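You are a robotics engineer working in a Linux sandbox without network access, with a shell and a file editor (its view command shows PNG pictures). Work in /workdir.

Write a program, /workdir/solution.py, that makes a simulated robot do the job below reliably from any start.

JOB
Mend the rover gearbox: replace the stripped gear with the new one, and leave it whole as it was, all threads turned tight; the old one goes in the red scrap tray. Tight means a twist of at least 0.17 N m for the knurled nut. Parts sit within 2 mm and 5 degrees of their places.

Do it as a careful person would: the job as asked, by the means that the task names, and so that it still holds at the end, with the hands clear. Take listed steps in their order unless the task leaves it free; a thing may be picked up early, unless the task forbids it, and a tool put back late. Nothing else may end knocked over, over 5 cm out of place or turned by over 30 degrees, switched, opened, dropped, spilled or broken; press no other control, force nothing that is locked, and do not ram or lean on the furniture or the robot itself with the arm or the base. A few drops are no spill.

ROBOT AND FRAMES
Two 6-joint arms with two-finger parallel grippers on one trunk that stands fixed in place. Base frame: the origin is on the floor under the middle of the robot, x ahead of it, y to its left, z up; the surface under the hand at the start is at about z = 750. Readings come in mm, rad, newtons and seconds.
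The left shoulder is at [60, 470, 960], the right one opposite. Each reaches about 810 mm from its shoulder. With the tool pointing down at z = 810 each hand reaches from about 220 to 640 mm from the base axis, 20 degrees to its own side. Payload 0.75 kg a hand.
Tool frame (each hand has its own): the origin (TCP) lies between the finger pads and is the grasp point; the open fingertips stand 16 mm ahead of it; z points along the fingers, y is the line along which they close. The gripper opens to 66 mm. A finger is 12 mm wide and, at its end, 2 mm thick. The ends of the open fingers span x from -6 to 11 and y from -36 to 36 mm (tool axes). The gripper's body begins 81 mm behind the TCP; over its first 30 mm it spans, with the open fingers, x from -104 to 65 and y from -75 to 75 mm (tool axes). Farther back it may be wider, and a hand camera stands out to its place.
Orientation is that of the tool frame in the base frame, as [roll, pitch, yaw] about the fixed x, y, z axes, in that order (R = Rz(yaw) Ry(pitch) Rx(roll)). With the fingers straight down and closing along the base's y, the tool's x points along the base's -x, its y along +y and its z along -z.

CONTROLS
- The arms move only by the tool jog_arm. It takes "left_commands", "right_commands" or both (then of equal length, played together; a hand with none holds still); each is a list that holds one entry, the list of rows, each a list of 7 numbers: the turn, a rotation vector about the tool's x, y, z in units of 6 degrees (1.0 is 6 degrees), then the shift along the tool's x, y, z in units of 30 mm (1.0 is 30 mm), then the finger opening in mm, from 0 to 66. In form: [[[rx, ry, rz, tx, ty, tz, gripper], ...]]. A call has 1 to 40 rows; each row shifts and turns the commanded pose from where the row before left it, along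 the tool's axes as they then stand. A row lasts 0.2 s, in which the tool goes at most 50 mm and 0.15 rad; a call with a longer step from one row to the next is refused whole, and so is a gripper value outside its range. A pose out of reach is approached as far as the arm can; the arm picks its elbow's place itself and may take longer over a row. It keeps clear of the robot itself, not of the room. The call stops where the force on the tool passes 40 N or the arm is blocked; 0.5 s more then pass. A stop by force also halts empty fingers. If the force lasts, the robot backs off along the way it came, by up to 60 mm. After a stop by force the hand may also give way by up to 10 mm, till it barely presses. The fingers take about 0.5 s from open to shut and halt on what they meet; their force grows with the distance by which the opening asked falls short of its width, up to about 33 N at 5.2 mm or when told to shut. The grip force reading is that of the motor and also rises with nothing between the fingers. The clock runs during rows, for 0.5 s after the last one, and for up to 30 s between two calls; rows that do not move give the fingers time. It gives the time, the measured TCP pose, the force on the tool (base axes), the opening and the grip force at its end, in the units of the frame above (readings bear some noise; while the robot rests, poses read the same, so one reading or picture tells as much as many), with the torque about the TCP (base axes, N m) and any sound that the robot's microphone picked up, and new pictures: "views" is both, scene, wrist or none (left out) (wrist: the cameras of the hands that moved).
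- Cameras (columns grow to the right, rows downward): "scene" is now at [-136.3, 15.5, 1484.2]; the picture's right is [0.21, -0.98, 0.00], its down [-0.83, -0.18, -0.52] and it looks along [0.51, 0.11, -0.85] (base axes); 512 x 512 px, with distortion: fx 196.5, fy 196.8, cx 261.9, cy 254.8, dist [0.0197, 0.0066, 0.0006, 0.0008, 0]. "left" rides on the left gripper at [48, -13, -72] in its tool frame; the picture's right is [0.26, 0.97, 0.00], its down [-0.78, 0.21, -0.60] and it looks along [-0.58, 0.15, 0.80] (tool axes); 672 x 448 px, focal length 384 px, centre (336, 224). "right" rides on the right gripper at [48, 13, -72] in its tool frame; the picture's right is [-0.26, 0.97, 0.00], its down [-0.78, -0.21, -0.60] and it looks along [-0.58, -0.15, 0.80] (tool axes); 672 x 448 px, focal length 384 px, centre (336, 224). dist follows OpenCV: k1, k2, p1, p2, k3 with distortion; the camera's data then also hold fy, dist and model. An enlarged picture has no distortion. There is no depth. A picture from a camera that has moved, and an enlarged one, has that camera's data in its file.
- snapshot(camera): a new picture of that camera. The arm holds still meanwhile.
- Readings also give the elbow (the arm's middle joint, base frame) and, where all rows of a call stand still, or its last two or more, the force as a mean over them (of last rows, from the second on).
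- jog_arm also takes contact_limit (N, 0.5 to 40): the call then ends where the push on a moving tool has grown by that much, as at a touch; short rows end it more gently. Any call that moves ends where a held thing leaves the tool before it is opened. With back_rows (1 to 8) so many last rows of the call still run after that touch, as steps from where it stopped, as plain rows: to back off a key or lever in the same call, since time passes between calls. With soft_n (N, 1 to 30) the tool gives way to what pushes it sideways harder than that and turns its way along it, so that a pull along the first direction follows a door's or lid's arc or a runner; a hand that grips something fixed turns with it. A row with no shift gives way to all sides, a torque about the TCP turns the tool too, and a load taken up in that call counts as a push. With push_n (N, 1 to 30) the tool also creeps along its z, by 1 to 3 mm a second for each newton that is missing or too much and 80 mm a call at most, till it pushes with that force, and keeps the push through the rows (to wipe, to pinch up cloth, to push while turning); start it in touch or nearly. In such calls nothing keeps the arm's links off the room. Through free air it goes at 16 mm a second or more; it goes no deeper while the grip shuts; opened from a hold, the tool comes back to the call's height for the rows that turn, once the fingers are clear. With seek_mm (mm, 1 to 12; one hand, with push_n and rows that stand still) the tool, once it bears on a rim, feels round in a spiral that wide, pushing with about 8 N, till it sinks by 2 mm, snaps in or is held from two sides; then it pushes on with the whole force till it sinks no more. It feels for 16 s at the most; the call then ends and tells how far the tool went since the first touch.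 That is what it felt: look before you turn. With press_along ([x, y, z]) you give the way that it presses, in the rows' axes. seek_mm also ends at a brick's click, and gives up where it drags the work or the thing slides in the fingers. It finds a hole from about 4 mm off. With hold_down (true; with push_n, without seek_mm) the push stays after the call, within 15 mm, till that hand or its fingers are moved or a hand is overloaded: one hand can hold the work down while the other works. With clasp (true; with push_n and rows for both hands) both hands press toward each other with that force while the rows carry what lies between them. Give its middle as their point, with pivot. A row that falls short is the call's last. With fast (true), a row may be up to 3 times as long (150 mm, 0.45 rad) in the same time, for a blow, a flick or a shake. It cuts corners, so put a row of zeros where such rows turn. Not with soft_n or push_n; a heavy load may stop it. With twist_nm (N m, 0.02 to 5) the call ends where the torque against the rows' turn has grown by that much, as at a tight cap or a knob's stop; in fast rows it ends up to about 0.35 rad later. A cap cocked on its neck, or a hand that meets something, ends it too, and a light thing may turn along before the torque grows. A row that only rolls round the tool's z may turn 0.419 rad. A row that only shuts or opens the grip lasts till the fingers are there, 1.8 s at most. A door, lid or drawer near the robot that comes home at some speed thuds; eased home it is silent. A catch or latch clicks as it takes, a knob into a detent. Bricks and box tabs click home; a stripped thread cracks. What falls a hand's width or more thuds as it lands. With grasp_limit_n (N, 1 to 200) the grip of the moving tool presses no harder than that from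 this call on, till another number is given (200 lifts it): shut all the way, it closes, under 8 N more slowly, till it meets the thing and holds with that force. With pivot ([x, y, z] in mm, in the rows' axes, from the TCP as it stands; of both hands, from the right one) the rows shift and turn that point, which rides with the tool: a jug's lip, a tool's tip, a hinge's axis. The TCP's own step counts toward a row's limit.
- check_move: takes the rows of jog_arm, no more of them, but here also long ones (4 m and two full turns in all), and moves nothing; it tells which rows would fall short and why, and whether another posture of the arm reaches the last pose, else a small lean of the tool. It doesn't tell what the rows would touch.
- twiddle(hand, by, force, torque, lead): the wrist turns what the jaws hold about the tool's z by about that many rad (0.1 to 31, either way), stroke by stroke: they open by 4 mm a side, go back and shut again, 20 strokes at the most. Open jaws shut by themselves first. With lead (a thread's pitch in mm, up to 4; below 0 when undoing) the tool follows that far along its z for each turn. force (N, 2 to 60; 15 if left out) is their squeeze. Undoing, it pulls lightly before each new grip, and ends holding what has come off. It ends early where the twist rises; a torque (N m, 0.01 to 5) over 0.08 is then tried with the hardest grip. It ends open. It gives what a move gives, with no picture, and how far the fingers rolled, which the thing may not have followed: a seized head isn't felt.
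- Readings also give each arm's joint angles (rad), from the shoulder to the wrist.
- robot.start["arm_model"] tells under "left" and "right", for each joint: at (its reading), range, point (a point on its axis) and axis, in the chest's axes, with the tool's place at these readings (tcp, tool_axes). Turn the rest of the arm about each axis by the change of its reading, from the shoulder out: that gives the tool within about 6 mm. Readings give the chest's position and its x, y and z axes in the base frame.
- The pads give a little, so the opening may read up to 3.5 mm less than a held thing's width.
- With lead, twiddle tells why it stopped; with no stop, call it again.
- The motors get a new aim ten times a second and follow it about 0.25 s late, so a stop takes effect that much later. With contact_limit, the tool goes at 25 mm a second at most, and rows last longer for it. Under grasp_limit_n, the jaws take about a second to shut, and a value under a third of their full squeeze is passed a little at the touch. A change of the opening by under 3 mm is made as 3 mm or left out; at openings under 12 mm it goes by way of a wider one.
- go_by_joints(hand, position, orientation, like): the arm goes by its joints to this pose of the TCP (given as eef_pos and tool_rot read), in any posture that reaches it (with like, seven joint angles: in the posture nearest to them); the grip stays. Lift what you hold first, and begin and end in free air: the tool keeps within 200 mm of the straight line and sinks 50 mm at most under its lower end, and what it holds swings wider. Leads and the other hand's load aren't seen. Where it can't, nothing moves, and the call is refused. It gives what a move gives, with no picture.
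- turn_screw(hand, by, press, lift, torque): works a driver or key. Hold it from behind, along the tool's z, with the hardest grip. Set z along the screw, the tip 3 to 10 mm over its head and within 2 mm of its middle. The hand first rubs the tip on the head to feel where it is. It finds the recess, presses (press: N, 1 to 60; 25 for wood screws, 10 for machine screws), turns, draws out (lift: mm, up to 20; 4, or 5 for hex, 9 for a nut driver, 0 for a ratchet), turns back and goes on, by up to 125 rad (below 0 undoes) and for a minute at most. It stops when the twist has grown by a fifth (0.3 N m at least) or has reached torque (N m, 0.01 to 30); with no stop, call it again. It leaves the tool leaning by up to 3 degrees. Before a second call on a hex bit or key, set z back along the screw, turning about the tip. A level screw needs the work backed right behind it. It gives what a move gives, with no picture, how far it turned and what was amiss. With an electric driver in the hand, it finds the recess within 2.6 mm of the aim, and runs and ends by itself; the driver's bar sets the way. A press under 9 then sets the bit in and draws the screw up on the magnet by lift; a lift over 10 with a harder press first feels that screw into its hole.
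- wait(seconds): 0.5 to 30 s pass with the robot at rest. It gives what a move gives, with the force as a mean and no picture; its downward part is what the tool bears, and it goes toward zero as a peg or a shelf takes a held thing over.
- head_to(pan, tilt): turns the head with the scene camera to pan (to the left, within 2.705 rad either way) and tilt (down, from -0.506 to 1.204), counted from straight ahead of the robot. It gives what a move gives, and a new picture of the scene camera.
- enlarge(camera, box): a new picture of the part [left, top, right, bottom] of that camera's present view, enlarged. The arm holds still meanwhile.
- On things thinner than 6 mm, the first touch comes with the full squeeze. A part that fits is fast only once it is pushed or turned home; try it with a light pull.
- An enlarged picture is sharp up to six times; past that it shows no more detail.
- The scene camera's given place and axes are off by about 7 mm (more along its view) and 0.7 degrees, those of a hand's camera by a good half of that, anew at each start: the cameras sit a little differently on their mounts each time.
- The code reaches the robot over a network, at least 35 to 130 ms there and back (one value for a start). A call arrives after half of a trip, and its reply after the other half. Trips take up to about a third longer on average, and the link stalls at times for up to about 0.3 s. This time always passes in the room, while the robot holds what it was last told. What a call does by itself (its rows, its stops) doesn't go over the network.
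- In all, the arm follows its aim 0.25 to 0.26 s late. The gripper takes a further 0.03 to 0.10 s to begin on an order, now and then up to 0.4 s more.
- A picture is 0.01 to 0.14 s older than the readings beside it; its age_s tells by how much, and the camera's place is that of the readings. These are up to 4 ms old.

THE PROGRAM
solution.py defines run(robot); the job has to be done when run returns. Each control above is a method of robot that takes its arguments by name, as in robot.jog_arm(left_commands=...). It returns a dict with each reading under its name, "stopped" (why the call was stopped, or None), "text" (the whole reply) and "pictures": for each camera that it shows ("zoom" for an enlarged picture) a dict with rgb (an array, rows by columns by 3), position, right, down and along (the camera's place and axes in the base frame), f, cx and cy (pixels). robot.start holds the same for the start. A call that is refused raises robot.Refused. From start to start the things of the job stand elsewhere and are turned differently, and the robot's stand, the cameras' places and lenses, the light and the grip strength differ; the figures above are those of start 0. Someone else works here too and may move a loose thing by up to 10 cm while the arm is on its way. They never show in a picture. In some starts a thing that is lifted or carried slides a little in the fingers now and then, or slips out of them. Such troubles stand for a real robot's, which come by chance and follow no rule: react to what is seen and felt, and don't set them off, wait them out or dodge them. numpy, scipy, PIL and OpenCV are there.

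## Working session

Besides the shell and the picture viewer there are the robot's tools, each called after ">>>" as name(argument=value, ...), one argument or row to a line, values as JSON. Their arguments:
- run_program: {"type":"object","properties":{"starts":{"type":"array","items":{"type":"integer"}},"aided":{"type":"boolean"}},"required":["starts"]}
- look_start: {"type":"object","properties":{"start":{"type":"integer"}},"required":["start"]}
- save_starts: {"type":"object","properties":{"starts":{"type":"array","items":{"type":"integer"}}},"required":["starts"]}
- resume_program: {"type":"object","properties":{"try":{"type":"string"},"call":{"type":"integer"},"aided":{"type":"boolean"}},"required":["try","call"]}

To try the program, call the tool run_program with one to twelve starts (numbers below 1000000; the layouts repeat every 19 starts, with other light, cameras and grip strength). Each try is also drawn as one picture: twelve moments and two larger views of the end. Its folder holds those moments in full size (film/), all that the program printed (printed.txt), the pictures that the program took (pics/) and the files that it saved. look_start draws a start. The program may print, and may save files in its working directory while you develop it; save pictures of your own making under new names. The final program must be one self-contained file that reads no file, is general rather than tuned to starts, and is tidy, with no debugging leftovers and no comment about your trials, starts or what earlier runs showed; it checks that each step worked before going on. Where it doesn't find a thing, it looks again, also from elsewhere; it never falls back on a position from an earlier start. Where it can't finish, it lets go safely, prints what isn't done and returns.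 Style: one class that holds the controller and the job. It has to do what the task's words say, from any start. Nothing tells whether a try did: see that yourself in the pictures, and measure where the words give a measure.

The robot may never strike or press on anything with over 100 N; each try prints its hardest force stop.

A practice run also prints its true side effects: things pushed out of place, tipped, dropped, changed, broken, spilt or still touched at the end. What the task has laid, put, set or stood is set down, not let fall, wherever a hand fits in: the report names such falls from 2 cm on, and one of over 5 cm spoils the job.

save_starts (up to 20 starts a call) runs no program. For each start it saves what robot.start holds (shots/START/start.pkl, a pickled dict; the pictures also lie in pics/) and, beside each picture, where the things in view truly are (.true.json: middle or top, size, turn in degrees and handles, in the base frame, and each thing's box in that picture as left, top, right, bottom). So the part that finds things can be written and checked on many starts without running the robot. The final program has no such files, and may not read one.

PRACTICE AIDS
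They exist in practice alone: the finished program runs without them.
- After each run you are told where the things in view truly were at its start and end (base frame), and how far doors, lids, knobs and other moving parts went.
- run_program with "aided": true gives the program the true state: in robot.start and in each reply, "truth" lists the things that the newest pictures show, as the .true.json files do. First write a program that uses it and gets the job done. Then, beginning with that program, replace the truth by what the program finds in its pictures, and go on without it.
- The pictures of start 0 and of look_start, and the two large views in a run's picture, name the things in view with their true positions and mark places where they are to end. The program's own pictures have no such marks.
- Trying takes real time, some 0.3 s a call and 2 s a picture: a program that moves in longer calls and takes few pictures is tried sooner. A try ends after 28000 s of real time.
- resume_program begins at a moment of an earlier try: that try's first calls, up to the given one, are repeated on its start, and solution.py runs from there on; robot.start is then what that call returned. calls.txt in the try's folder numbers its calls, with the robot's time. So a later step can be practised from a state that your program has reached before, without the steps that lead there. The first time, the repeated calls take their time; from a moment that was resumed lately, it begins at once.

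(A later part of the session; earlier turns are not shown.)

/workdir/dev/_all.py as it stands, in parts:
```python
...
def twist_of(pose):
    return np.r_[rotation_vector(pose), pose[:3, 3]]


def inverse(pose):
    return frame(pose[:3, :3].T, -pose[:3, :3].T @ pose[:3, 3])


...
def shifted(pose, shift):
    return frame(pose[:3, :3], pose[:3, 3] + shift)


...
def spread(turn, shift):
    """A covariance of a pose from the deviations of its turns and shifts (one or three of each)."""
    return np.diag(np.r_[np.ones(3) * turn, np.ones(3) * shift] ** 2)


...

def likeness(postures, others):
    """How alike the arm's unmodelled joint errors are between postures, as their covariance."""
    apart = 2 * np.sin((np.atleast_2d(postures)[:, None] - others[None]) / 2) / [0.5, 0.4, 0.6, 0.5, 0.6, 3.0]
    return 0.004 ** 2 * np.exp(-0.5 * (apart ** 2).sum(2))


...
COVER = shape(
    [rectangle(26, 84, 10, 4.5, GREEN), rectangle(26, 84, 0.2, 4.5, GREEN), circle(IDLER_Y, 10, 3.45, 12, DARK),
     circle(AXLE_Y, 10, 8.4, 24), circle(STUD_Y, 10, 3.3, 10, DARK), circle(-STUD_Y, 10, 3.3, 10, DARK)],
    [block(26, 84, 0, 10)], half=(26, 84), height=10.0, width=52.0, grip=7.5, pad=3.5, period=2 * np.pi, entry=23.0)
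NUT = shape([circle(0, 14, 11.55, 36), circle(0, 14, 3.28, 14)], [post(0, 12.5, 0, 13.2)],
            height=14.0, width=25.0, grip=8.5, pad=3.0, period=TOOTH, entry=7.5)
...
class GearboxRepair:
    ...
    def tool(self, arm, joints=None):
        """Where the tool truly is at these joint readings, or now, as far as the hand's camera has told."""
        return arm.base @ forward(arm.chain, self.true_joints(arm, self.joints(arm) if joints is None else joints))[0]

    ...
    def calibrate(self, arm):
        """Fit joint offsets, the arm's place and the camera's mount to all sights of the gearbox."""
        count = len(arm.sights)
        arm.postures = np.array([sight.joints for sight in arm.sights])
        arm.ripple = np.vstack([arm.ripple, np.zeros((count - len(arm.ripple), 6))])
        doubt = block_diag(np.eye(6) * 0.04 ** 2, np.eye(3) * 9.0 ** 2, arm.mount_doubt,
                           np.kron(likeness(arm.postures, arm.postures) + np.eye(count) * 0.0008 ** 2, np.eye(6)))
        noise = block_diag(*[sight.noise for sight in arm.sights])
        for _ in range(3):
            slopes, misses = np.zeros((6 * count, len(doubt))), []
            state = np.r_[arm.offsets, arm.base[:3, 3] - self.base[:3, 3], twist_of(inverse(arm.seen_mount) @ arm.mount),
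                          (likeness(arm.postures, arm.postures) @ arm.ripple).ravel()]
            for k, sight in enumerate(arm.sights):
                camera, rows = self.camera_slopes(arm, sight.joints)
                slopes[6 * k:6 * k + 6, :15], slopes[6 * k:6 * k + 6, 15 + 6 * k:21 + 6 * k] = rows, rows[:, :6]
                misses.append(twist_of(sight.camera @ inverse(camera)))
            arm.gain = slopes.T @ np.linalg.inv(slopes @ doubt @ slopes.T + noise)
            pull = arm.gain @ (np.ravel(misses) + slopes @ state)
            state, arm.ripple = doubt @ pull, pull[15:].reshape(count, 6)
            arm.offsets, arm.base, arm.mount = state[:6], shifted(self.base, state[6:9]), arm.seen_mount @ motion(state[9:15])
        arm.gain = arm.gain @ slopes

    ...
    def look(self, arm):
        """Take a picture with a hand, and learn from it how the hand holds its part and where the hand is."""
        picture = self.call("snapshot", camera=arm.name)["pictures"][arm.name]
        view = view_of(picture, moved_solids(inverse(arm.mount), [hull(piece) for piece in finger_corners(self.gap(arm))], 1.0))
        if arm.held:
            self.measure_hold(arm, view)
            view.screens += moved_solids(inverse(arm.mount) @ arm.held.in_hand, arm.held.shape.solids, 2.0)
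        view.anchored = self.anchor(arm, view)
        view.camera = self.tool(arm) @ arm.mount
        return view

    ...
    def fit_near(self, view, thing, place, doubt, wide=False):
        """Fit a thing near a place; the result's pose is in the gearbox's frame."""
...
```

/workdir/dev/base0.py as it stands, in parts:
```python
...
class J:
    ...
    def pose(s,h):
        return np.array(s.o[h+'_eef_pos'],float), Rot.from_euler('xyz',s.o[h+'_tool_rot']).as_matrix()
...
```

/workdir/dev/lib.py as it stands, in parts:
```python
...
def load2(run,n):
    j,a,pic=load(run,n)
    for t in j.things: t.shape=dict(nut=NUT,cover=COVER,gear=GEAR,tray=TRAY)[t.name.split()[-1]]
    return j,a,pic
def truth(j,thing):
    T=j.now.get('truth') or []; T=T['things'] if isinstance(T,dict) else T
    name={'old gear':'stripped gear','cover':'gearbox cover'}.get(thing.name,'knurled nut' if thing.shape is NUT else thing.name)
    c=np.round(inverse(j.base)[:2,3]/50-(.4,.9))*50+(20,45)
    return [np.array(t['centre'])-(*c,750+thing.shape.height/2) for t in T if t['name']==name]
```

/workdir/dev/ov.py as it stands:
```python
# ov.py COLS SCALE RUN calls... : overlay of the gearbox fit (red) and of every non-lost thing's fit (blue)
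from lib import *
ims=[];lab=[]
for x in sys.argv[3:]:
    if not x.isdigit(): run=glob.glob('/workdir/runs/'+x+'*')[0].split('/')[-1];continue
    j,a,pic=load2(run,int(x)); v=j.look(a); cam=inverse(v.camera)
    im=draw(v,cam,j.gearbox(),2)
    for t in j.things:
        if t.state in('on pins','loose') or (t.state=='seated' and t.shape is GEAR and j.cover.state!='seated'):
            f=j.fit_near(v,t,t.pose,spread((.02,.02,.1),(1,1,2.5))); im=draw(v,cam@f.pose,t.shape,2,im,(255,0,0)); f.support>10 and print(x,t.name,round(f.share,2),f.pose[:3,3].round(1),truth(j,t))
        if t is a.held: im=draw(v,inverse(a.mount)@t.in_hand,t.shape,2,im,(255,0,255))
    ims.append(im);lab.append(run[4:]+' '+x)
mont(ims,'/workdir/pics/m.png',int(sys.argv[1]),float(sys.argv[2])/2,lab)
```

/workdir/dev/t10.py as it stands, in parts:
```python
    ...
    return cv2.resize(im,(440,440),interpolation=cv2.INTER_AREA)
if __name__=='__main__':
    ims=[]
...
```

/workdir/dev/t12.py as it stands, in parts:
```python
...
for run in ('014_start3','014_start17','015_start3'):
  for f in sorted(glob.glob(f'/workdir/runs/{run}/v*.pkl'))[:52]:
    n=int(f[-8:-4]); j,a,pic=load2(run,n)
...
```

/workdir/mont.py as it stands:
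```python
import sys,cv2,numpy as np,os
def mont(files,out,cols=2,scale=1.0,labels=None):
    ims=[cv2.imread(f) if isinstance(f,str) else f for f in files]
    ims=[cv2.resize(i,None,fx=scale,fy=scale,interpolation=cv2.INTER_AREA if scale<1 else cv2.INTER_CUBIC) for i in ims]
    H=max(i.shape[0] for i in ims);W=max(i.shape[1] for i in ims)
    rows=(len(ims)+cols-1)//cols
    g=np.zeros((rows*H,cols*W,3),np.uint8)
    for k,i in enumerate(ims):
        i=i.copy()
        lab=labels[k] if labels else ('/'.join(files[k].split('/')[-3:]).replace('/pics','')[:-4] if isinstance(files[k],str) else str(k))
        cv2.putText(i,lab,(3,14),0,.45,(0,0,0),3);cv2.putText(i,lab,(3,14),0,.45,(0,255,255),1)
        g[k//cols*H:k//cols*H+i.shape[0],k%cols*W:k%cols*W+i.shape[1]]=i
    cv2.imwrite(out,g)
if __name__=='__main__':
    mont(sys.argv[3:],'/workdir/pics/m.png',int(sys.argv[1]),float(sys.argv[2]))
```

```bash
cd /workdir; ls runs; ls runs/017_start40 | head -30; ls runs/017_start40 | wc -l; cat runs/017_start38/printed.txt; dev/lg.py 017_start38 0 500 0 | head -120
```

```text
002_start1
003_start0
004_start0
005_start1
005_start4
005_start8
006_start0
006_start11
006_start5
007_start0
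008_start0
009_start19
009_start20
009_start21
009_start22
009_start23
009_start24
009_start25
009_start26
009_start27
009_start28
010_start29
010_start30
010_start31
010_start32
010_start33
010_start34
010_start35
010_start36
010_start37
011_start3
012_start17
012_start2
012_start3
012_start7
013_start17
013_start2
013_start3
013_start7
014_start17
014_start2
014_start3
014_start7
015_start3
016_start0
017_start38
017_start40
017_start44
017_start45
calls.txt
ck_put_in_cover.pkl
ck_put_in_new_gear.pkl
ck_scrap_old_gear.pkl
ck_screw_on_left_nut.pkl
ck_screw_on_right_nut.pkl
ck_take_off_cover.pkl
ck_take_off_left_nut.pkl
ck_take_off_right_nut.pkl
film
film.png
log.txt
pics
printed.txt
solution.py
trace.txt
v0003.pkl
v0004.pkl
v0005.pkl
v0007.pkl
v0009.pkl
v0012.pkl
v0014.pkl
v0016.pkl
v0017.pkl
v0018.pkl
v0020.pkl
v0024.pkl
v0031.pkl
v0038.pkl
108
Trying again: the new gear has been moved.
DONE
## 5 get_bearings [right]
## 9 get_bearings [left]
## 14 find [scrap tray]
16 fit scrap tray -- 19 0.15 [-110,-103.7,0.7] yaw 97.5 tilt [0,-0]
## 16 find [new gear]
17 fit new gear -- 3 0.07 [68.5,-67.8,1.6] yaw 2 tilt [0,0]
17 fit new gear -- 5 0.27 [67.2,91.3,-5.5] yaw 2 tilt [-0,0]
17 fit new gear -- 0 0 [67,-10,0] yaw -0 tilt [0,-0]
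17 fit new gear -- 0 0 [55,26,0] yaw -0 tilt [0,-0]
17 fit new gear -- 10 0.14 [78.4,-76,-2.1] yaw 0.4 tilt [-0,0.1]
17 fit new gear -- 43 0.24 [195.5,3.4,2.2] yaw 0.7 tilt [0,-0]
17 fit new gear -- 44 0.25 [191.6,-99.6,2.4] yaw -2.2 tilt [0,0]
17 fit new gear -- 25 0.15 [290.7,-88.9,3] yaw -0.8 tilt [-0,-0]
17 fit new gear -- 34 0.2 [305.1,-39.3,-0] yaw -3 tilt [0,0]
CHECK take_off_left_nut call 17 t 25.2
## 17 put_aside [left nut]
## -> (left,0) 0 s
## -> [-116,154,0] 0.1 s
## -> [-92,310,0] 0.1 s
## 18 unscrew [left,left nut]
## -> comes_off True
## 72 set_down [left,[-92,310,0]]
## -> lower 0.4295561523218048
CHECK take_off_right_nut call 83 t 148.2
## 83 put_aside [right nut]
## -> (left,0) 0 s
## -> [-116,154,0] 0.1 s
## -> [-116,10,0] 0.1 s
## 86 unscrew [left,right nut]
## -> comes_off True
## 149 set_down [left,[-116,10,0]]
## -> lower -0.1791719495177233
CHECK take_off_cover call 160 t 290.2
## 160 put_aside [cover]
## -> (left,0) 0 s
## -> [-116,166,0] 0.1 s
## 163 take [left,cover,[3.5,0,17.5]]
## 175 set_down [left,[-116,166,0]]
## -> lower 1.531736997403172
CHECK scrap_old_gear call 186 t 330.6
## 186 scrap [old gear]
## 186 find [scrap tray]
## -> (left,0) 0 s
## 189 take [left,old gear,[2.5,0,37]]
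## 204 set_down [left,[-121.2,-103.4,1.4]]
## -> lower 1.9297312618409208
CHECK put_in_new_gear call 215 t 372.1
## 215 put_in [new gear]
## -> (right,20.1) 0.3 s
## 215 take [right,new gear,[11.8,0,35.4]]
219 fit new gear -- 17 0.16 [-50.5,-236.4,2.5] yaw -1.6 tilt [-0.1,-0.1]
222 fit new gear -- 14 0.1 [-44.7,-233.3,-3.5] yaw 4.1 tilt [-0.1,0]
## raised take LookupError(the new gear has been moved)
## raised put_in LookupError(the new gear has been moved)
## 222 put_in [new gear]
## -> (right,20.1) 0.3 s
## 222 take [right,new gear,[11.8,0,35.4]]
## -> lower 17.844862074813733
## 248 feel_for_hole [right]
249 STOP row 3 (right hand): it sank and bears again,or is held from two sides
## -> lower -0.5642286572952742
## -> slide_home True
CHECK put_in_cover call 253 t 430.6
## 253 put_in [cover]
## -> (left,0) 0 s
## 253 take [left,cover,[3.5,0,17.5]]
## -> lower 22.278423767381938
## 278 feel_for_hole [left]
279 STOP row 3 (left hand): it sank and bears again,or is held from two sides
## -> lower 15.980579878315567
## -> lower 16.26337332956747
## -> lower 15.710487795079771
## -> lower 15.716572525407187
## -> lower 15.7066284409931
## -> slide_home False
## -> lower 22.546883628767375
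## 302 feel_for_hole [left]
303 STOP row 3 (left hand): it sank and bears again,or is held from two sides
## -> lower 16.683284204527297
## -> lower 16.566686719673214
## -> lower 16.697853130274382
## -> lower 16.240566868549934
## -> lower 14.522799534523585
## -> slide_home False
## -> lower -0.4869520833609897
## -> slide_home True
CHECK screw_on_left_nut call 337 t 556.3
## 337 screw_on [left nut]
## -> (left,0) 0 s
## 337 take [left,left nut,[3,0,18.5]]
## 350 start_thread [left,left nut]
## -> lower 0.026028083698790283
## -> comes_off False
## -> tighten False
## -> tighten False
## -> tighten False
## -> tighten False
## -> tighten False
409 STOP row 21 (left hand): the torque grew by the amount asked
## -> tighten True
CHECK screw_on_right_nut call 418 t 699.6
## 418 screw_on [right nut]
## -> (left,0) 0 s
## 418 take [left,right nut,[3,0,18.5]]
## 431 start_thread [left,right nut]
## -> lower -0.05005697287089106
## -> comes_off False
## -> tighten False
## -> tighten False
## -> tighten False
## -> tighten False
## -> tighten False
481 STOP row 23 (left hand): the torque grew by the amount asked
## -> tighten True
DONE 843.7
```

View /workdir/start0/pics/000_scene.png

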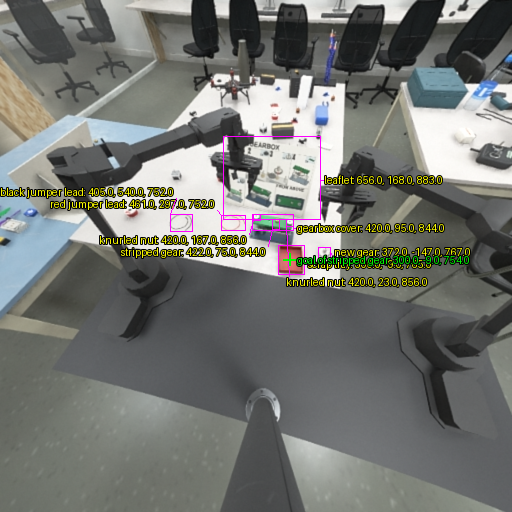

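```bash
cd /workdir; grep CHECK runs/017_start40/log.txt; dev/lg.py 017_start40 380 520 2 | cut -c1-150 | head -150
```

```text
CHECK take_off_left_nut call 17 t 24.7
CHECK take_off_right_nut call 82 t 150.5
CHECK take_off_cover call 137 t 258.1
CHECK scrap_old_gear call 166 t 301.0
CHECK put_in_new_gear call 198 t 346.1
CHECK put_in_cover call 230 t 393.5
CHECK screw_on_left_nut call 260 t 445.0
CHECK screw_on_right_nut call 331 t 583.1
380 jog6 r [-4.6,-74.5,117] m[-1.5,-0.3,-3.4] tilt [3.2,3.5] roll -2.9 gap 45.2 F [-0.9,-0.9,0.8] 0.03
381 fit right nut OK 29 0.57 [0,-72.5,102.6] yaw -0 tilt [0.5,-0.2] T[0,-72,102],164,0
382 jog6 r [-2.7,-73.3,121.4] m[0.4,0.9,0.9] tilt [3.3,3.5] roll -2.9 gap 45.2 F [-0.5,1,0.6] 0.02
383 fit right nut OK 29 0.59 [-0,-72.7,102.8] yaw -0 tilt [0.7,-0.2] T[0,-72,102],164,0
384 jog2 r [-3.3,-74.4,117.2] m[-0.2,-0.2,-3.3] tilt [2.9,2.9] roll -2.9 gap 23.5 F [-0.1,0.7,3.5] 0.04
385 jog15 r [-2.1,-75.9,115.6] m[1.3,-2,-5.1] tilt [2.3,2.8] roll 2.88 gap 23.5 F [0.2,2,3.9] 0.01
## -> tighten False
386 jog19 r [0.4,-76.7,130.5] m[1.4,-2.5,-13.3] tilt [2.1,2.1] roll -2.89 gap 45.2 F [-2,-1.9,-1.8] -0.04
387 jog6 r [-1.6,-74.6,119.9] m[1.5,-0.4,0.4] tilt [3.1,3.5] roll -2.9 gap 45.2 F [0.5,0.8,0.6] -0.01
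388 jog6 r [-2.5,-74.4,118.1] m[0.6,-0.2,-1.3] tilt [2.8,3.1] roll -2.9 gap 45.2 F [-2.3,-3,0.2] -0.05
389 fit right nut OK 29 0.57 [0.5,-73,102.1] yaw -0 tilt [0.6,-0.1] T[0,-72,101],-165,0
390 jog2 r [-2.1,-74.6,115.1] m[1,-0.4,-4.3] tilt [2.9,2.9] roll -2.9 gap 23.5 F [-5.4,-5.5,0.2] 0.02
391 STOP row 4 (right hand): the torque grew by the amount asked
391 jog15 r [4.3,-74.5,115.4] m[0,0,0] tilt [3.8,3.4] roll -2.1 gap 23.5 F [5.1,4.7,0] -0.06
392 STOP row 6 (right hand): the torque grew by the amount asked
392 jog84 r [3.7,-76,113.8] m[0,0,0] tilt [3.7,3] roll -1.86 gap 23.5 F [0.5,-0.3,-0.3] -0.07
393 jog1 r [3.7,-76,113.8] m[0,-0,-0] tilt [3.7,3] roll -1.84 gap 23.5 F [0.7,-1.1,-0.3] 0.2
394 jog1 r [3.7,-76,113.8] m[0,-0,-0] tilt [3.7,3] roll -1.82 gap 23.5 F [-0.9,-0.7,0.2] 0.21
395 jog1 r [5.1,-76.8,114.4] m[1.4,-0.9,0.6] tilt [3.8,3] roll -1.78 gap 22.4 F [-2.6,-4.1,0.2] 0.05
396 jog1 r [5.3,-77.2,114.7] m[1.6,-1.3,0.9] tilt [3.8,2.8] roll -1.75 gap 22.1 F [-3.6,-6.1,0.7] 0.02
397 jog1 r [6.3,-78.2,114.7] m[2.6,-2.3,0.9] tilt [3.9,2.8] roll -1.72 gap 21.8 F [0.1,-2.7,-0.1] 0.09
398 jog1 r [6.3,-78.2,114.4] m[2.6,-2.3,0.6] tilt [3.8,2.7] roll -1.69 gap 21.4 F [-3.6,-5.9,-0.7] 0.1
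399 jog1 r [6.3,-78.2,113.8] m[2.6,-2.3,0] tilt [3.8,2.7] roll -1.66 gap 21.1 F [3.5,1.1,5.5] 0.07
400 jog1 r [6.7,-79.2,114.7] m[3,-3.3,0.9] tilt [3.7,2.6] roll -1.63 gap 21.1 F [1.3,-0.4,2.2] 0.07
401 jog1 r [6.2,-79.2,114.4] m[2.5,-3.3,0.5] tilt [3.5,2.7] roll -1.61 gap 20.7 F [-3.6,-6.1,0.7] 0.11
402 jog1 r [6.5,-79.4,114.1] m[2.8,-3.5,0.3] tilt [3.7,2.7] roll -1.57 gap 20.7 F [4.3,1.8,5.1] 0.12
403 jog1 r [6.5,-80.3,113.7] m[2.8,-4.4,-0.1] tilt [3.5,2.5] roll -1.54 gap 20.7 F [-3.1,-4.8,0.5] 0.12
404 jog1 r [6.6,-80.1,113.8] m[3,-4.3,-0.1] tilt [3.6,2.5] roll -1.52 gap 20.7 F [-0.5,-3.1,2.8] 0.17
405 jog1 r [6.6,-80.4,113.8] m[3,-4.5,-0.1] tilt [3.6,2.4] roll -1.48 gap 20.4 F [-0.2,-2.7,7.2] 0.2
406 jog1 r [6.5,-80.5,114.4] m[2.8,-4.7,0.5] tilt [3.6,2.4] roll -1.46 gap 20.4 F [-0.3,-3,5.9] 0.19
407 jog1 r [6.4,-81.2,113.1] m[2.7,-5.4,-0.7] tilt [3.5,2.2] roll -1.42 gap 20.4 F [-6.1,-7.1,0.4] 0.19
408 jog1 r [6.4,-81.7,113.7] m[2.7,-6,-0.2] tilt [3.5,2] roll -1.39 gap 20.1 F [-5.5,-7.5,1.4] 0.16
409 jog1 r [6.1,-81.5,113.7] m[2.4,-5.7,-0.2] tilt [3.4,2.1] roll -1.36 gap 20.1 F [-7.5,-8.3,2.2] 0.19
410 jog1 r [5.9,-81.6,113.7] m[2.3,-5.8,-0.2] tilt [3.4,2.1] roll -1.34 gap 20.1 F [-7.1,-10.2,2.7] 0.2
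411 jog1 r [5.6,-81.9,113.7] m[2,-6.1,-0.2] tilt [3.3,2] roll -1.31 gap 19.7 F [-6.7,-9,2.7] 0.21
412 jog1 r [5.4,-82.1,114] m[1.8,-6.4,0.1] tilt [3.2,1.9] roll -1.27 gap 19.7 F [-10.2,-13.2,0.5] 0.18
413 STOP row 3 (right hand): the held thing left the tool
413 jog70 r [17.6,-88.7,113.6] m[0,0,0] tilt [4.2,2.2] roll -1.12 gap 0 F [5.6,4.4,2.7] 0.02
414 jog1 r [16.6,-89.1,113.5] m[-1,-0.4,-0.1] tilt [3.9,2.1] roll -1.1 gap 0 F [-0.1,0,-0.4] 0.04
415 jog1 r [16.1,-89,119.1] m[-1.4,-0.4,5.5] tilt [3.8,2.1] roll -1.07 gap 0 F [-3.9,-3.6,0.7] 0
416 jog1 r [16,-88.3,119.7] m[-1.6,0.3,6.1] tilt [3.7,2.3] roll -1.04 gap 0 F [-4.4,-5.8,-1] 0.03
417 jog1 r [16.8,-88.4,119.5] m[-0.8,0.3,5.9] tilt [3.8,2.2] roll -1.01 gap 0 F [-6.5,-6.1,-0.8] 0.03
419 jog65 r [16.3,-94.9,107.3] m[-1.1,-6.3,-6.4] tilt [3.6,1.6] roll 2.89 gap 0 F [4.8,3.5,-0.3] 0.05
## -> tighten False
420 jog31 r [2.7,-75.5,165.5] m[1.3,-4.8,11.4] tilt [4.4,4.4] roll 0.01 gap 44.9 F [-4.6,-5.2,-1.1] -0.05
421 fit right nut OK 41 0.82 [0.2,-71.8,102.3] yaw -0 tilt [0.1,-0] T[0,-72,101],126,0
422 jog12 r [-0.4,-79.2,144] m[0.7,-5.1,-0.5] tilt [2.5,2.7] roll -2.89 gap 44.9 F [4.2,4.4,-0.3] -0.05
423 jog6 r [-4.9,-75.7,131.9] m[-1.7,-1.5,11.6] tilt [3.5,3.6] roll -2.9 gap 44.9 F [1.9,1,1.4] 0.05
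424 jog6 r [-2.9,-73.9,120.4] m[0.2,0.3,0.1] tilt [3.3,3.3] roll -2.9 gap 44.9 F [-3.3,-1.9,0.2] -0.03
425 fit right nut OK 28 0.56 [0.5,-72.7,101.3] yaw -0 tilt [0.6,-0.3] T[0,-72,101],126,0
426 jog2 r [-1.7,-74.8,119.8] m[1.5,-0.6,-0.4] tilt [3.4,3.3] roll -2.9 gap 23.8 F [0.8,1.5,4] 0.01
427 jog15 r [-1.5,-74.5,117.7] m[1.9,-0.5,-2.8] tilt [3.2,3.5] roll 2.89 gap 23.5 F [3.3,4,6.3] 0.08
## -> tighten False
428 jog19 r [-0.5,-75.9,134.2] m[0.5,-1.9,-8.8] tilt [2.7,2.6] roll -2.89 gap 45.6 F [3,3.2,1.1] -0.04
429 jog6 r [-2.6,-73.2,121] m[0.5,1,2.4] tilt [3.4,3.6] roll -2.9 gap 45.6 F [-1.4,-0.2,1.7] -0.05
430 jog6 r [-4.3,-74.3,117] m[-1.2,-0.1,-1.7] tilt [3.2,3.5] roll -2.9 gap 45.6 F [0.7,-0.3,1] 0.02
431 jog6 r [-4.5,-75.2,114.9] m[-1.4,-1,-3.8] tilt [2.8,3] roll -2.9 gap 45.6 F [-5,-5.7,-0.2] 0.01
432 fit right nut OK 28 0.57 [-0.2,-72.6,100.7] yaw -0 tilt [0.4,-0.1] T[0,-72,100],161,0
433 jog6 r [-1.5,-72.3,122.1] m[1.7,1.9,3.4] tilt [3.2,3.4] roll -2.9 gap 45.6 F [-2,-1.7,1] 0
434 jog6 r [-3.8,-74.9,116.7] m[-0.7,-0.7,-2] tilt [3.1,3.2] roll -2.9 gap 45.6 F [-3.4,-3.5,1.3] 0.05
435 jog6 r [-1.2,-73.9,121.4] m[1.9,0.3,2.7] tilt [3.5,3.6] roll -2.9 gap 45.6 F [0.3,0.8,0.9] 0.03
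436 fit right nut OK 29 0.58 [0.3,-73.1,100.6] yaw -0 tilt [0.9,-0.4] T[0,-72,100],161,0
437 jog6 r [-5,-75.2,116.6] m[-1.9,-1,-2.1] tilt [3,3.1] roll -2.9 gap 45.6 F [-2.5,-2.9,0.4] -0.02
438 jog6 r [-1.1,-73.5,121.7] m[2,0.7,3.1] tilt [3.5,3.7] roll -2.9 gap 45.6 F [0.1,0.8,1] 0.05
439 jog6 r [-3.6,-74.3,117] m[-0.5,-0.1,-1.6] tilt [3.2,3.4] roll -2.9 gap 45.6 F [-2.6,-1.9,1.5] 0.02
440 fit right nut OK 31 0.62 [-0.1,-72.9,100.3] yaw 0 tilt [1,-0.2] T[0,-72,100],161,0
441 jog2 r [-2.4,-75.1,116.2] m[0.6,-0.9,-2.5] tilt [3.4,3.5] roll -2.9 gap 23.5 F [-2.9,-3,2.5] -0.02
442 jog5 r [-1.1,-71.3,115.4] m[1.8,2.8,-3.3] tilt [3.3,3.4] roll -1.21 gap 23.5 F [-3.1,-2.9,-0.1] 0.09
443 STOP row 37 (right hand): the torque grew by the amount asked
443 jog69 r [2.1,-73.3,115.5] m[0,0,0] tilt [3.4,3.2] roll 0.86 gap 23.5 F [-3.7,-3.3,-3.2] 0
444 jog1 r [2.4,-73.1,115.6] m[0.2,0.1,0] tilt [3.3,3.1] roll 0.87 gap 23.5 F [-0.1,-0.5,-0.6] 0.18
445 jog1 r [2.4,-73.1,115.6] m[0.2,0.1,0] tilt [3.3,3.1] roll 0.89 gap 23.5 F [0.1,-0.4,0.2] 0.35
## -> tighten True
446 jog3 r [3.6,-73.2,115.6] m[-0.2,-1.6,-9.1] tilt [3.6,3.3] roll 0.89 gap 44.5 F [2.6,3.5,0] -0.05
447 jog4 r [3,-74.5,140.5] m[-2.6,-3.5,-23.5] tilt [4.5,3.9] roll 0.89 gap 44.5 F [0.1,0.6,-1] 0.01
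448 fit right nut OK 40 0.81 [0.1,-72.1,99.6] yaw -0 tilt [0,-0.3] T[0,-72,100],-51,0
449 jog1 r [1.9,-76.8,155.8] m[-1.6,-1.5,-19.2] tilt [4.7,4.1] roll 0.89 gap 44.5 F [5.4,4.7,-0.1] -0.05
450 jog13 r [-184.8,-473,251.4] m[4.2,-5.4,-6.4] tilt [1.1,-0.4] roll 0.2 gap 65.6 F [1.4,0.9,1] -0.05
DONE 795.3
```

```bash
cd /workdir; for s in 38 40 44 45; do echo == $s; grep -E ' sight |CHECK' runs/017_start$s/log.txt | awk '{ if ($1=="CHECK") printf "\n%s: ", $2; else printf "%s%s%s ", $1, $3, ($4=="OK"?":":"!") $6 }'; echo; done; grep -l "left the tool" runs/*/log.txt runs/*/trace.txt
```

```text
== 38
7r:0.62 9r:0.47 12l:0.56 14l:0.5 
take_off_left_nut: 20l:0.45 25l:0.47 27l:0.52 32l:0.51 39l:0.49 41l:0.49 46l:0.49 52l:0.48 59l:0.46 66l:0.45 72l:0.54 74l!0.0 83l!0.0 
take_off_right_nut: 88l:0.46 92l:0.52 95l:0.55 101l:0.56 108l:0.56 115l:0.56 118l:0.53 123l:0.55 130l:0.51 132l:0.52 139l:0.52 143l:0.51 149l!0.62 151l!0.0 160l!0.0 
take_off_cover: 165l:0.61 167l:0.6 175l!0.0 177l!1.0 186l!0.99 
scrap_old_gear: 191l:0.54 194l:0.59 202l:0.61 204l!0.65 206l!0.98 215l!0.94 
put_in_new_gear: 219r!0.0 222r!0.0 224r!0.67 227r!0.0 235r!0.06 237r!0.64 240r!0.55 253r!0.31 
put_in_cover: 257l:0.98 260l!0.99 268l!0.99 270l!0.0 273l!0.0 292l!0.0 295l!0.0 316l!0.0 319l!0.0 337l!0.26 
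screw_on_left_nut: 339l!0.0 342l!0.0 350l!0.0 352l!0.55 357l!0.59 373l!0.39 379l!0.38 386l!0.4 389l!0.38 396l!0.38 401l!0.37 406l!0.41 418l:0.46 
screw_on_right_nut: 420l!0.0 423l!0.0 431l!0.0 434l:0.53 438l:0.63 447l:0.58 453l:0.57 460l:0.59 462l:0.58 467l:0.57 472l:0.55 478l:0.55 490l:0.45 
== 40
7r:0.53 9r:0.56 12l:0.68 14l:0.61 
take_off_left_nut: 20l:0.48 24l:0.47 31l:0.49 38l:0.48 40l:0.5 46l:0.49 52l:0.48 59l:0.45 65l:0.46 71l:0.51 73l!0.68 82l!0.85 
take_off_right_nut: 87r:0.45 91r:0.46 96r:0.43 101r:0.47 106r:0.38 111r:0.43 116r:0.42 121r:0.42 127r:0.44 129r!0.99 137r!0.99 
take_off_cover: 142l:0.72 146l:0.66 154l!0.0 156l!0.0 166l!0.0 
scrap_old_gear: 171r:0.47 173r:0.48 181r:0.58 183r!1.0 185r!0.43 188r!0.37 198r!0.76 
put_in_new_gear: 202l:0.61 204l!0.71 209l!0.0 211l!0.45 217l!0.43 230l!0.31 
put_in_cover: 232l!0.0 234l!0.0 242l!0.0 244l!0.0 247l!0.0 260l!0.23 
screw_on_left_nut: 262l:0.98 264l!0.97 269l!0.97 271l!0.97 277l!0.0 279l!0.6 283l!0.64 294l!0.36 300l!0.39 305l!0.36 310l!0.33 317l!0.37 322l!0.36 331l:0.48 
screw_on_right_nut: 335r!0.98 337r!0.0 345r!0.0 347r:0.58 353r:0.53 367r:0.4 374r:0.4 381r:0.37 383r:0.4 389r:0.38 421r:0.43 425r:0.41 432r:0.37 436r:0.42 440r:0.37 448r:0.45 
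== 44
7r:0.55 9r:0.48 12l:0.5 14l:0.42 19l:0.45 
take_off_left_nut: 23l:0.47 27l:0.45 32l:0.44 37l:0.44 42l:0.45 47l:0.43 54l:0.42 59l:0.42 65l:0.5 67l!0.0 76l!0.0 
take_off_right_nut: 81l:0.43 85l:0.5 90l:0.45 95l:0.41 100l!0.33 105l!0.3 110l!0.33 117l!0.32 123l!0.55 125l!0.0 135l!0.0 
take_off_cover: 140l:0.58 143l:0.52 150l!0.0 152l!0.99 161l:0.98 
scrap_old_gear: 166l!0.36 168l!0.43 175l!0.37 182l!0.37 189l!0.37 196l!0.34 203l!0.37 210l!0.36 217l!0.34 
== 45
7r:0.5 9r:0.48 12l:0.61 14l:0.5 
take_off_left_nut: 20l:0.46 25l:0.49 31l:0.5 38l:0.47 43l:0.45 49l:0.5 54l:0.48 60l:0.43 66l:0.49 68l!0.0 76l!0.0 
take_off_right_nut: 81l!0.37 86l!0.35 92l:0.38 97l:0.44 102l:0.45 108l:0.39 113l:0.39 115l:0.42 120l:0.41 123l:0.43 125l:0.43 131l!0.39 133l!0.0 142l!0.82 
take_off_cover: 147l:0.63 150l:0.55 155l!0.0 157l!0.86 166l:0.93 
scrap_old_gear: 171l!0.48 174l!0.55 179l!0.6 181l!0.74 183l!0.67 190l!0.49 
put_in_new_gear: 192l!0.76 195l!0.98 200l!0.99 202l:0.41 205l!0.44 220l!0.33 222l:0.37 224l!0.32 231l!0.41 233l!0.42 236l!0.42 249l!0.32 
put_in_cover: 251l!0.92 254l!0.91 259l!0.93 261l!0.0 264l!0.0 278l!0.19 
screw_on_left_nut: 280l!0.0 282l!0.0 288l!0.0 291l!0.7 294l!0.56 308l!0.35 313l!0.36 319l!0.34 324l!0.36 329l!0.37 335l!0.36 347l:0.42 
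screw_on_right_nut: 349l!0.0 352l!0.0 360l!0.0 362l:0.4 366l:0.44 379l:0.43 381l:0.43 388l:0.41 393l:0.42 400l:0.43 404l:0.44 407l:0.42 412l:0.44 419l:0.42 423l:0.44 429l:0.44 441l!0.33 446l:0.38 452l:0.39 457l:0.35 463l:0.39 468l!0.34 474l:0.36 482l:0.4 485l:0.36 491l!0.28 494l!0.67 503l!0.0 505l!0.0 508l!0.0 512l!0.0 514l!0.31 518l:0.55 531l:0.4 536l:0.42 541l:0.42 553l:0.42 557l:0.42 564l:0.45 566l:0.43 573l:0.44 577l:0.43 603l!0.41 608l:0.41 614l:0.39 621l:0.37 628l:0.37 630l:0.36 637l:0.37 640l:0.36 646l:0.37 652l:0.36 658l!0.24 661l!0.0 670l!0.0 672l!0.0 674l!0.0 679l!0.0 681l:0.38 684l!0.33 698l:0.39 701l:0.42 
runs/013_start3/log.txt
runs/013_start7/log.txt
runs/014_start2/log.txt
runs/015_start3/log.txt
runs/017_start40/log.txt
runs/012_start17/trace.txt
runs/012_start3/trace.txt
runs/013_start3/trace.txt
runs/013_start7/trace.txt
runs/014_start2/trace.txt
runs/015_start3/trace.txt
runs/017_start40/trace.txt
```

```bash
cd /workdir/dev; python3 ov.py 2 1.2 017_start45 81 92 171 308
```

```text
81 right nut 0.52 [  1.5 -72.3 102.7] [array([-104.,  -23.,    0.]), array([  0., -72.,  99.])]
81 scrap tray 0.79 [ -75.5 -164.4    2.1] [array([ -75., -165.,    0.])]
92 left nut 0.65 [-102.4  -23.8    4.8] [array([-104.,  -23.,    0.]), array([  0., -72., 100.])]
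92 right nut 0.61 [  1.1 -71.9 101.1] [array([-104.,  -23.,    0.]), array([  0., -72., 100.])]
92 new gear 0.31 [-124.1   59.2    2.5] [array([-124. ,   60. ,   -0.5])]
92 scrap tray 0.65 [ -76.9 -165.1    0.4] [array([ -75., -165.,    0.])]
171 old gear 0.42 [  0.6 -20.6  77.8] [array([  2. , -20. ,  76.5])]
171 scrap tray 0.9 [ -74.6 -165.2    0.4] [array([ -75., -165.,    0.])]
308 left nut 0.74 [ -0.5  72.3 102.9] [array([  0.,  72., 104.]), array([ 11., 324.,   0.])]
```

View /workdir/pics/m.png

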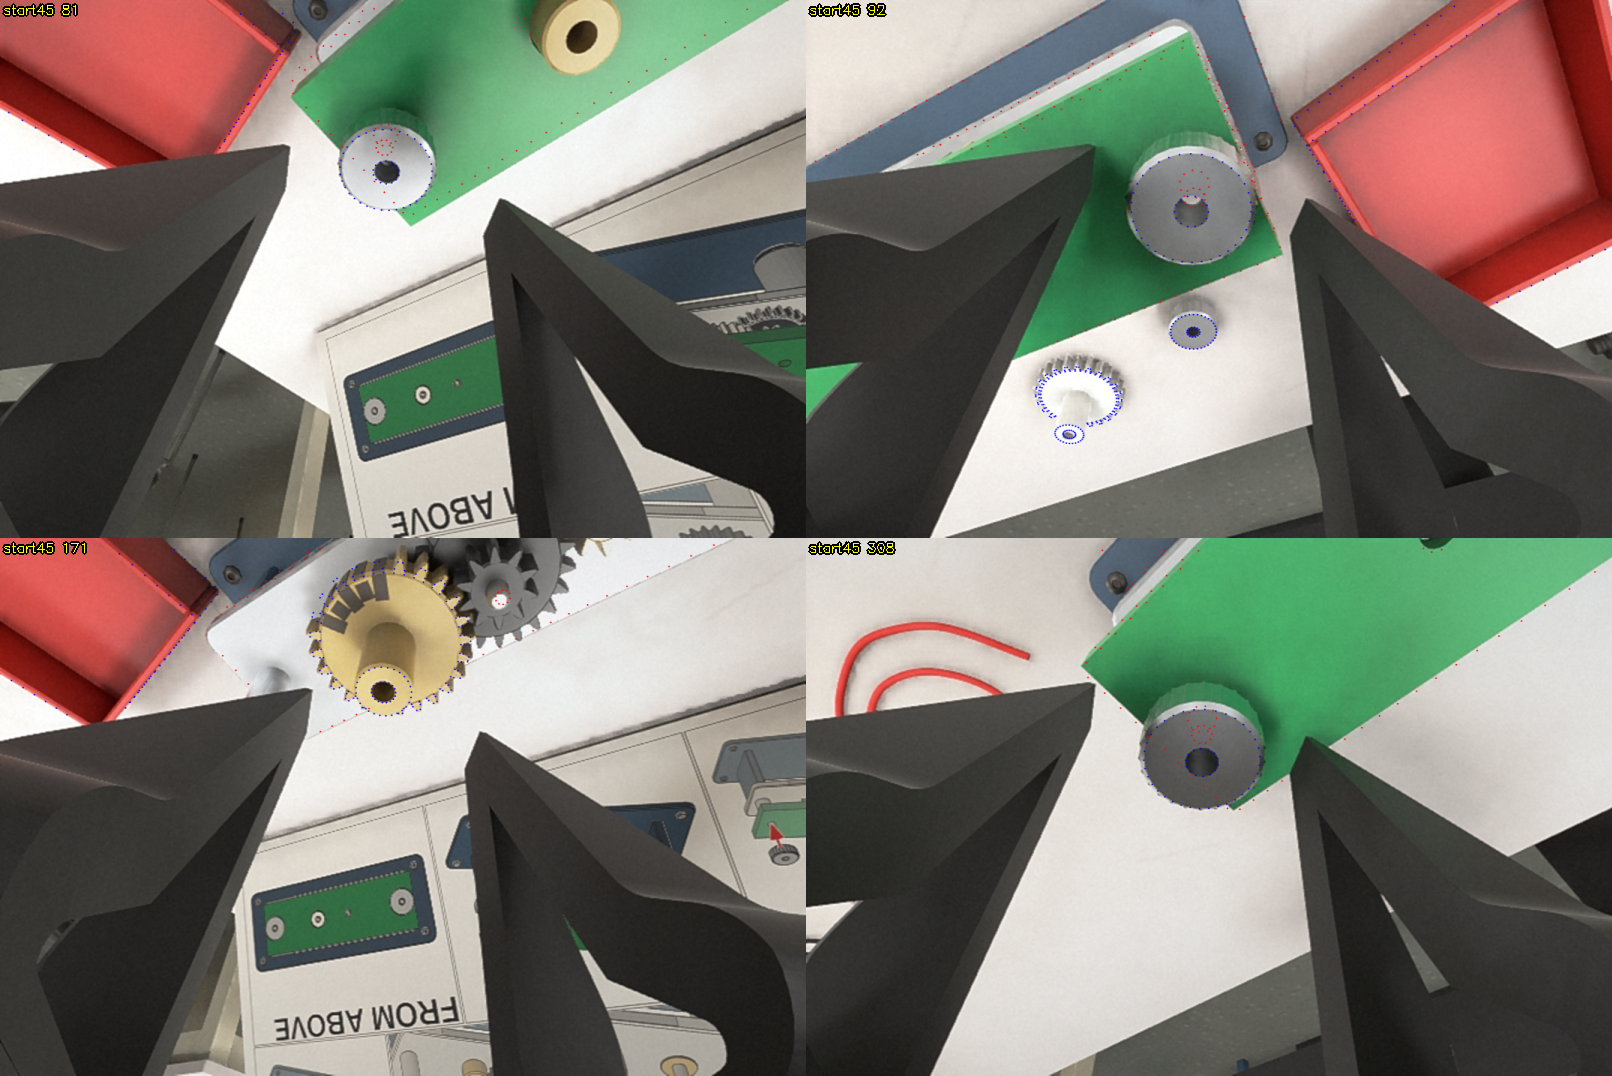

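```bash
cd /workdir/dev; cat > rp.py <<'EOF'
# replay of the hand pictures of a run with the present vision code: rp.py RUN [verbose]
from lib import *
import copy
FITS=[]
_bf=best_fit
def best_fit(view,part,expected,doubt,*a,**k):
    f=_bf(view,part,expected,doubt,*a,**k); FITS.append((f,f.pose,expected,doubt)); return f
def replay(run,verbose=False,upto=9999):
    arms=None; out=[]; errs=[]
    for p in sorted(glob.glob(f'/workdir/runs/{run}/v*.pkl')):
        n=int(p[-8:-4])
        if n>upto: break
        j,a,pic=load2(run,n)
        if a is None or not hasattr(a,'seen_mount') or np.allclose(j.base,np.eye(4)): continue
        arms=arms or {}
        if a.name in arms:
            for k in ('base','offsets','mount','sights','postures','ripple','gain'):
                if hasattr(arms[a.name],k): setattr(a,k,getattr(arms[a.name],k))
        arms[a.name]=a
        t=j.tool(a)[:3,3]; t0=time.time()
        v=j.look(a); dt=time.time()-t0; fit,pose,exp,doubt=FITS[-1]; d=twist_of(inverse(pose)@exp)
        s=f"{n}{a.name[0]}{':' if v.anchored else '!'}{fit.support:.0f}/{fit.share:.2f} d{(j.tool(a)[:3,3]-t).round(1)} m{d@np.linalg.solve(doubt,d):.0f} {dt:.1f}s"
        for th in j.things:
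            if th is a.held or th.state not in('seated','on pins') or th.shape is COVER: continue
            T=truth(j,th)
            if not T: continue
            T=min(T,key=lambda x:np.linalg.norm(x-th.seat[:3,3])); T[:2]=th.seat[:2,3]
            if abs(T[2]-th.seat[2,3])>9: continue
            f=j.fit_near(v,th,shifted(th.seat,T-th.seat[:3,3]) if th.shape is NUT else th.pose,spread((.01,.01,.1),(3,3,3)),True)
            e=f.pose[:3,3]-T
            if f.support>20 and np.linalg.norm((j.tool(a)-th.seat)[:2,3])<20:
                s+=f" {th.name} {f.share:.2f} {e.round(1)}"; errs.append(e)
        if verbose and fit.support>10: print(s)
        out.append((fit.support,v.anchored))
    errs=np.array(errs)
    print(run,'anchored',sum(o[1] for o in out),'support',round(sum(o[0] for o in out)),'rms',np.sqrt((errs**2).mean(0)).round(2),'max',np.abs(errs).max(0).round(1),'mean',errs.mean(0).round(2))
if __name__=='__main__':
    for r in sys.argv[1].split(','): replay(r,len(sys.argv)>2,int(sys.argv[2]) if len(sys.argv)>2 else 9999)
EOF
export OMP_NUM_THREADS=1 OPENBLAS_NUM_THREADS=1; time python3 rp.py 017_start45 350
```

```text
Traceback (most recent call last):
  File "/workdir/dev/rp.py", line 38, in <module>
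    for r in sys.argv[1].split(','): replay(r,len(sys.argv)>2,int(sys.argv[2]) if len(sys.argv)>2 else 9999)
                                     ~~~~~~^^^^^^^^^^^^^^^^^^^^^^^^^^^^^^^^^^^^^^^^^^^^^^^^^^^^^^^^^^^^^^^^^
  File "/workdir/dev/rp.py", line 21, in replay
    v=j.look(a); dt=time.time()-t0; fit,pose,exp,doubt=FITS[-1]; d=twist_of(inverse(pose)@exp)
                                                       ~~~~^^^^
IndexError: list index out of range

real	0m0.557s
user	0m0.460s
sys	0m0.099s
```

```bash
cd /workdir/dev; sed -i 's/^def replay(run/import lib; lib.best_fit=best_fit\ndef replay(run/' rp.py; export OMP_NUM_THREADS=1 OPENBLAS_NUM_THREADS=1; time python3 rp.py 017_start45 350
```

```text
7r:175/0.50 d[-2.1  7.7 -5.8] m1 0.2s
9r:165/0.48 d[ 0.9  0.7 -0. ] m2 0.2s
12l:225/0.61 d[-4.7 16.8 -3.3] m4 0.2s
14l:180/0.50 d[ 0.6 -2.2 -0.2] m5 0.2s
20l:81/0.46 d[ 0.1 -1.6  0.8] m2 0.1s left nut 0.73 [0.  0.2 0.5]
25l:48/0.49 d[ 0.1 -0.5 -1.1] m1 0.1s left nut 0.62 [-0.4  0.4 -0.3]
31l:49/0.50 d[-0.1 -0.   0.2] m0 0.1s left nut 0.57 [-0.1  0.3 -0.2]
38l:45/0.47 d[ 0.  -0.2 -0. ] m0 0.1s left nut 0.54 [-0.2  0.6  0.2]
43l:41/0.45 d[ 0.1 -0.  -0.1] m0 0.1s left nut 0.66 [-0.5  0.5 -0.3]
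49l:50/0.50 d[ 0.  -0.1  0.1] m0 0.1s left nut 0.67 [-0.4  0.6 -1. ]
54l:48/0.48 d[0.1 0.  0.1] m0 0.1s left nut 0.75 [-0.8  0.2 -1.2]
60l:42/0.43 d[ 0.  -0.1  0. ] m0 0.1s left nut 0.66 [-0.4  0.7  0. ]
66l:73/0.49 d[ 0.2 -0.1  0.2] m1 0.2s
81l!29/0.37 d[0. 0. 0.] m1 0.1s right nut 0.62 [ 2.9 -1.   1. ]
86l!51/0.35 d[0. 0. 0.] m9 0.1s right nut 0.54 [ 3.  -0.1  1. ]
92l:57/0.38 d[-1.4  0.4  0.6] m6 0.1s right nut 0.63 [1.2 0.1 1.2]
97l:67/0.44 d[0.3 0.1 0.3] m3 0.1s right nut 0.45 [ 1.9 -0.1  2.2]
102l:69/0.45 d[ 0.1  0.2 -0.4] m2 0.1s right nut 0.45 [ 2.1 -0.3  3.4]
108l:60/0.39 d[0.1 0.1 0.4] m2 0.1s right nut 0.46 [ 1.7 -0.2  1.8]
113l:59/0.39 d[-0.1 -0.  -0.1] m1 0.1s right nut 0.69 [2.  0.2 1.4]
115l:64/0.42 d[ 0.1 -0.   0.1] m1 0.1s right nut 0.71 [1.5 0.3 1. ]
120l:63/0.41 d[-0.  0. -0.] m1 0.1s right nut 0.66 [1.9 0.1 2.3]
123l:66/0.43 d[-0.  -0.1  0.2] m2 0.3s right nut 0.75 [2.  0.7 1.1]
125l:66/0.43 d[-0. -0.  0.] m1 0.2s right nut 0.70 [2.1 0.4 2.2]
131l!18/0.39 d[0. 0. 0.] m5 0.3s
147l:81/0.63 d[-0.2 -0.1 -1.5] m4 0.1s
150l:61/0.55 d[-0.2 -0.1  0.3] m0 0.2s old gear 0.73 [ 0.5 -0.4 -0.6]
157l!15/0.86 d[0. 0. 0.] m1 0.2s
166l:32/0.93 d[4.6 1.5 0.2] m3 0.1s
171l!24/0.48 d[0. 0. 0.] m1 0.1s old gear 0.43 [ 0.8 -0.7  0.9]
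174l!24/0.55 d[0. 0. 0.] m0 0.1s old gear 0.48 [ 0.2 -0.2  0.4]
179l!29/0.60 d[0. 0. 0.] m0 0.4s
181l!16/0.74 d[0. 0. 0.] m0 0.3s
183l!13/0.67 d[0. 0. 0.] m1 0.3s
190l!10/0.49 d[0. 0. 0.] m1 0.1s
192l!23/0.76 d[0. 0. 0.] m2 0.1s
200l!12/0.99 d[0. 0. 0.] m1 0.4s
202l:32/0.41 d[-0.1  0.3 -0.2] m0 0.5s
205l!27/0.44 d[0. 0. 0.] m1 0.5s
220l!31/0.33 d[0. 0. 0.] m1 0.1s new gear 0.39 [0.4 1.1 3.6]
222l:38/0.37 d[ 0.2 -0.2  0.2] m1 0.2s new gear 0.42 [0.  1.  3.2]
224l!33/0.32 d[0. 0. 0.] m1 0.1s new gear 0.44 [0.5 0.3 0.9]
231l!25/0.41 d[0. 0. 0.] m1 0.4s
233l!30/0.42 d[0. 0. 0.] m1 0.4s
236l!26/0.42 d[0. 0. 0.] m1 0.4s
249l!32/0.32 d[0. 0. 0.] m1 0.1s new gear 0.38 [-0.4  0.6  2.4]
251l!29/0.92 d[0. 0. 0.] m1 0.1s
254l!13/0.91 d[0. 0. 0.] m0 0.1s
259l!13/0.93 d[0. 0. 0.] m0 0.2s
278l!14/0.19 d[0. 0. 0.] m0 0.1s new gear 0.15 [0.2 0.5 0.6]
291l!27/0.70 d[0. 0. 0.] m1 0.2s
294l!21/0.56 d[0. 0. 0.] m2 0.2s
308l!26/0.35 d[0. 0. 0.] m2 0.1s left nut 0.74 [-0.7  0.5 -1.3]
313l!26/0.36 d[0. 0. 0.] m2 0.1s left nut 0.76 [-0.7 -0.3 -0.4]
319l!25/0.34 d[0. 0. 0.] m2 0.1s left nut 0.77 [-0.2  0.  -0.3]
324l!24/0.36 d[0. 0. 0.] m2 0.1s left nut 0.74 [-0.6 -0.4  0.2]
329l!26/0.37 d[0. 0. 0.] m1 0.1s left nut 0.72 [-0.5  0.2 -0.1]
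335l!25/0.36 d[0. 0. 0.] m1 0.1s left nut 0.68 [-0.8  0.4 -0.3]
347l:64/0.42 d[-0.  -0.1  0. ] m1 0.1s left nut 0.80 [-0.6  0.   0.5]
017_start45 anchored 28 support 2852 rms [1.25 0.48 1.48] max [3.  1.1 3.6] mean [0.51 0.18 0.77]
real	0m22.792s
user	0m22.431s
sys	0m0.228s
```

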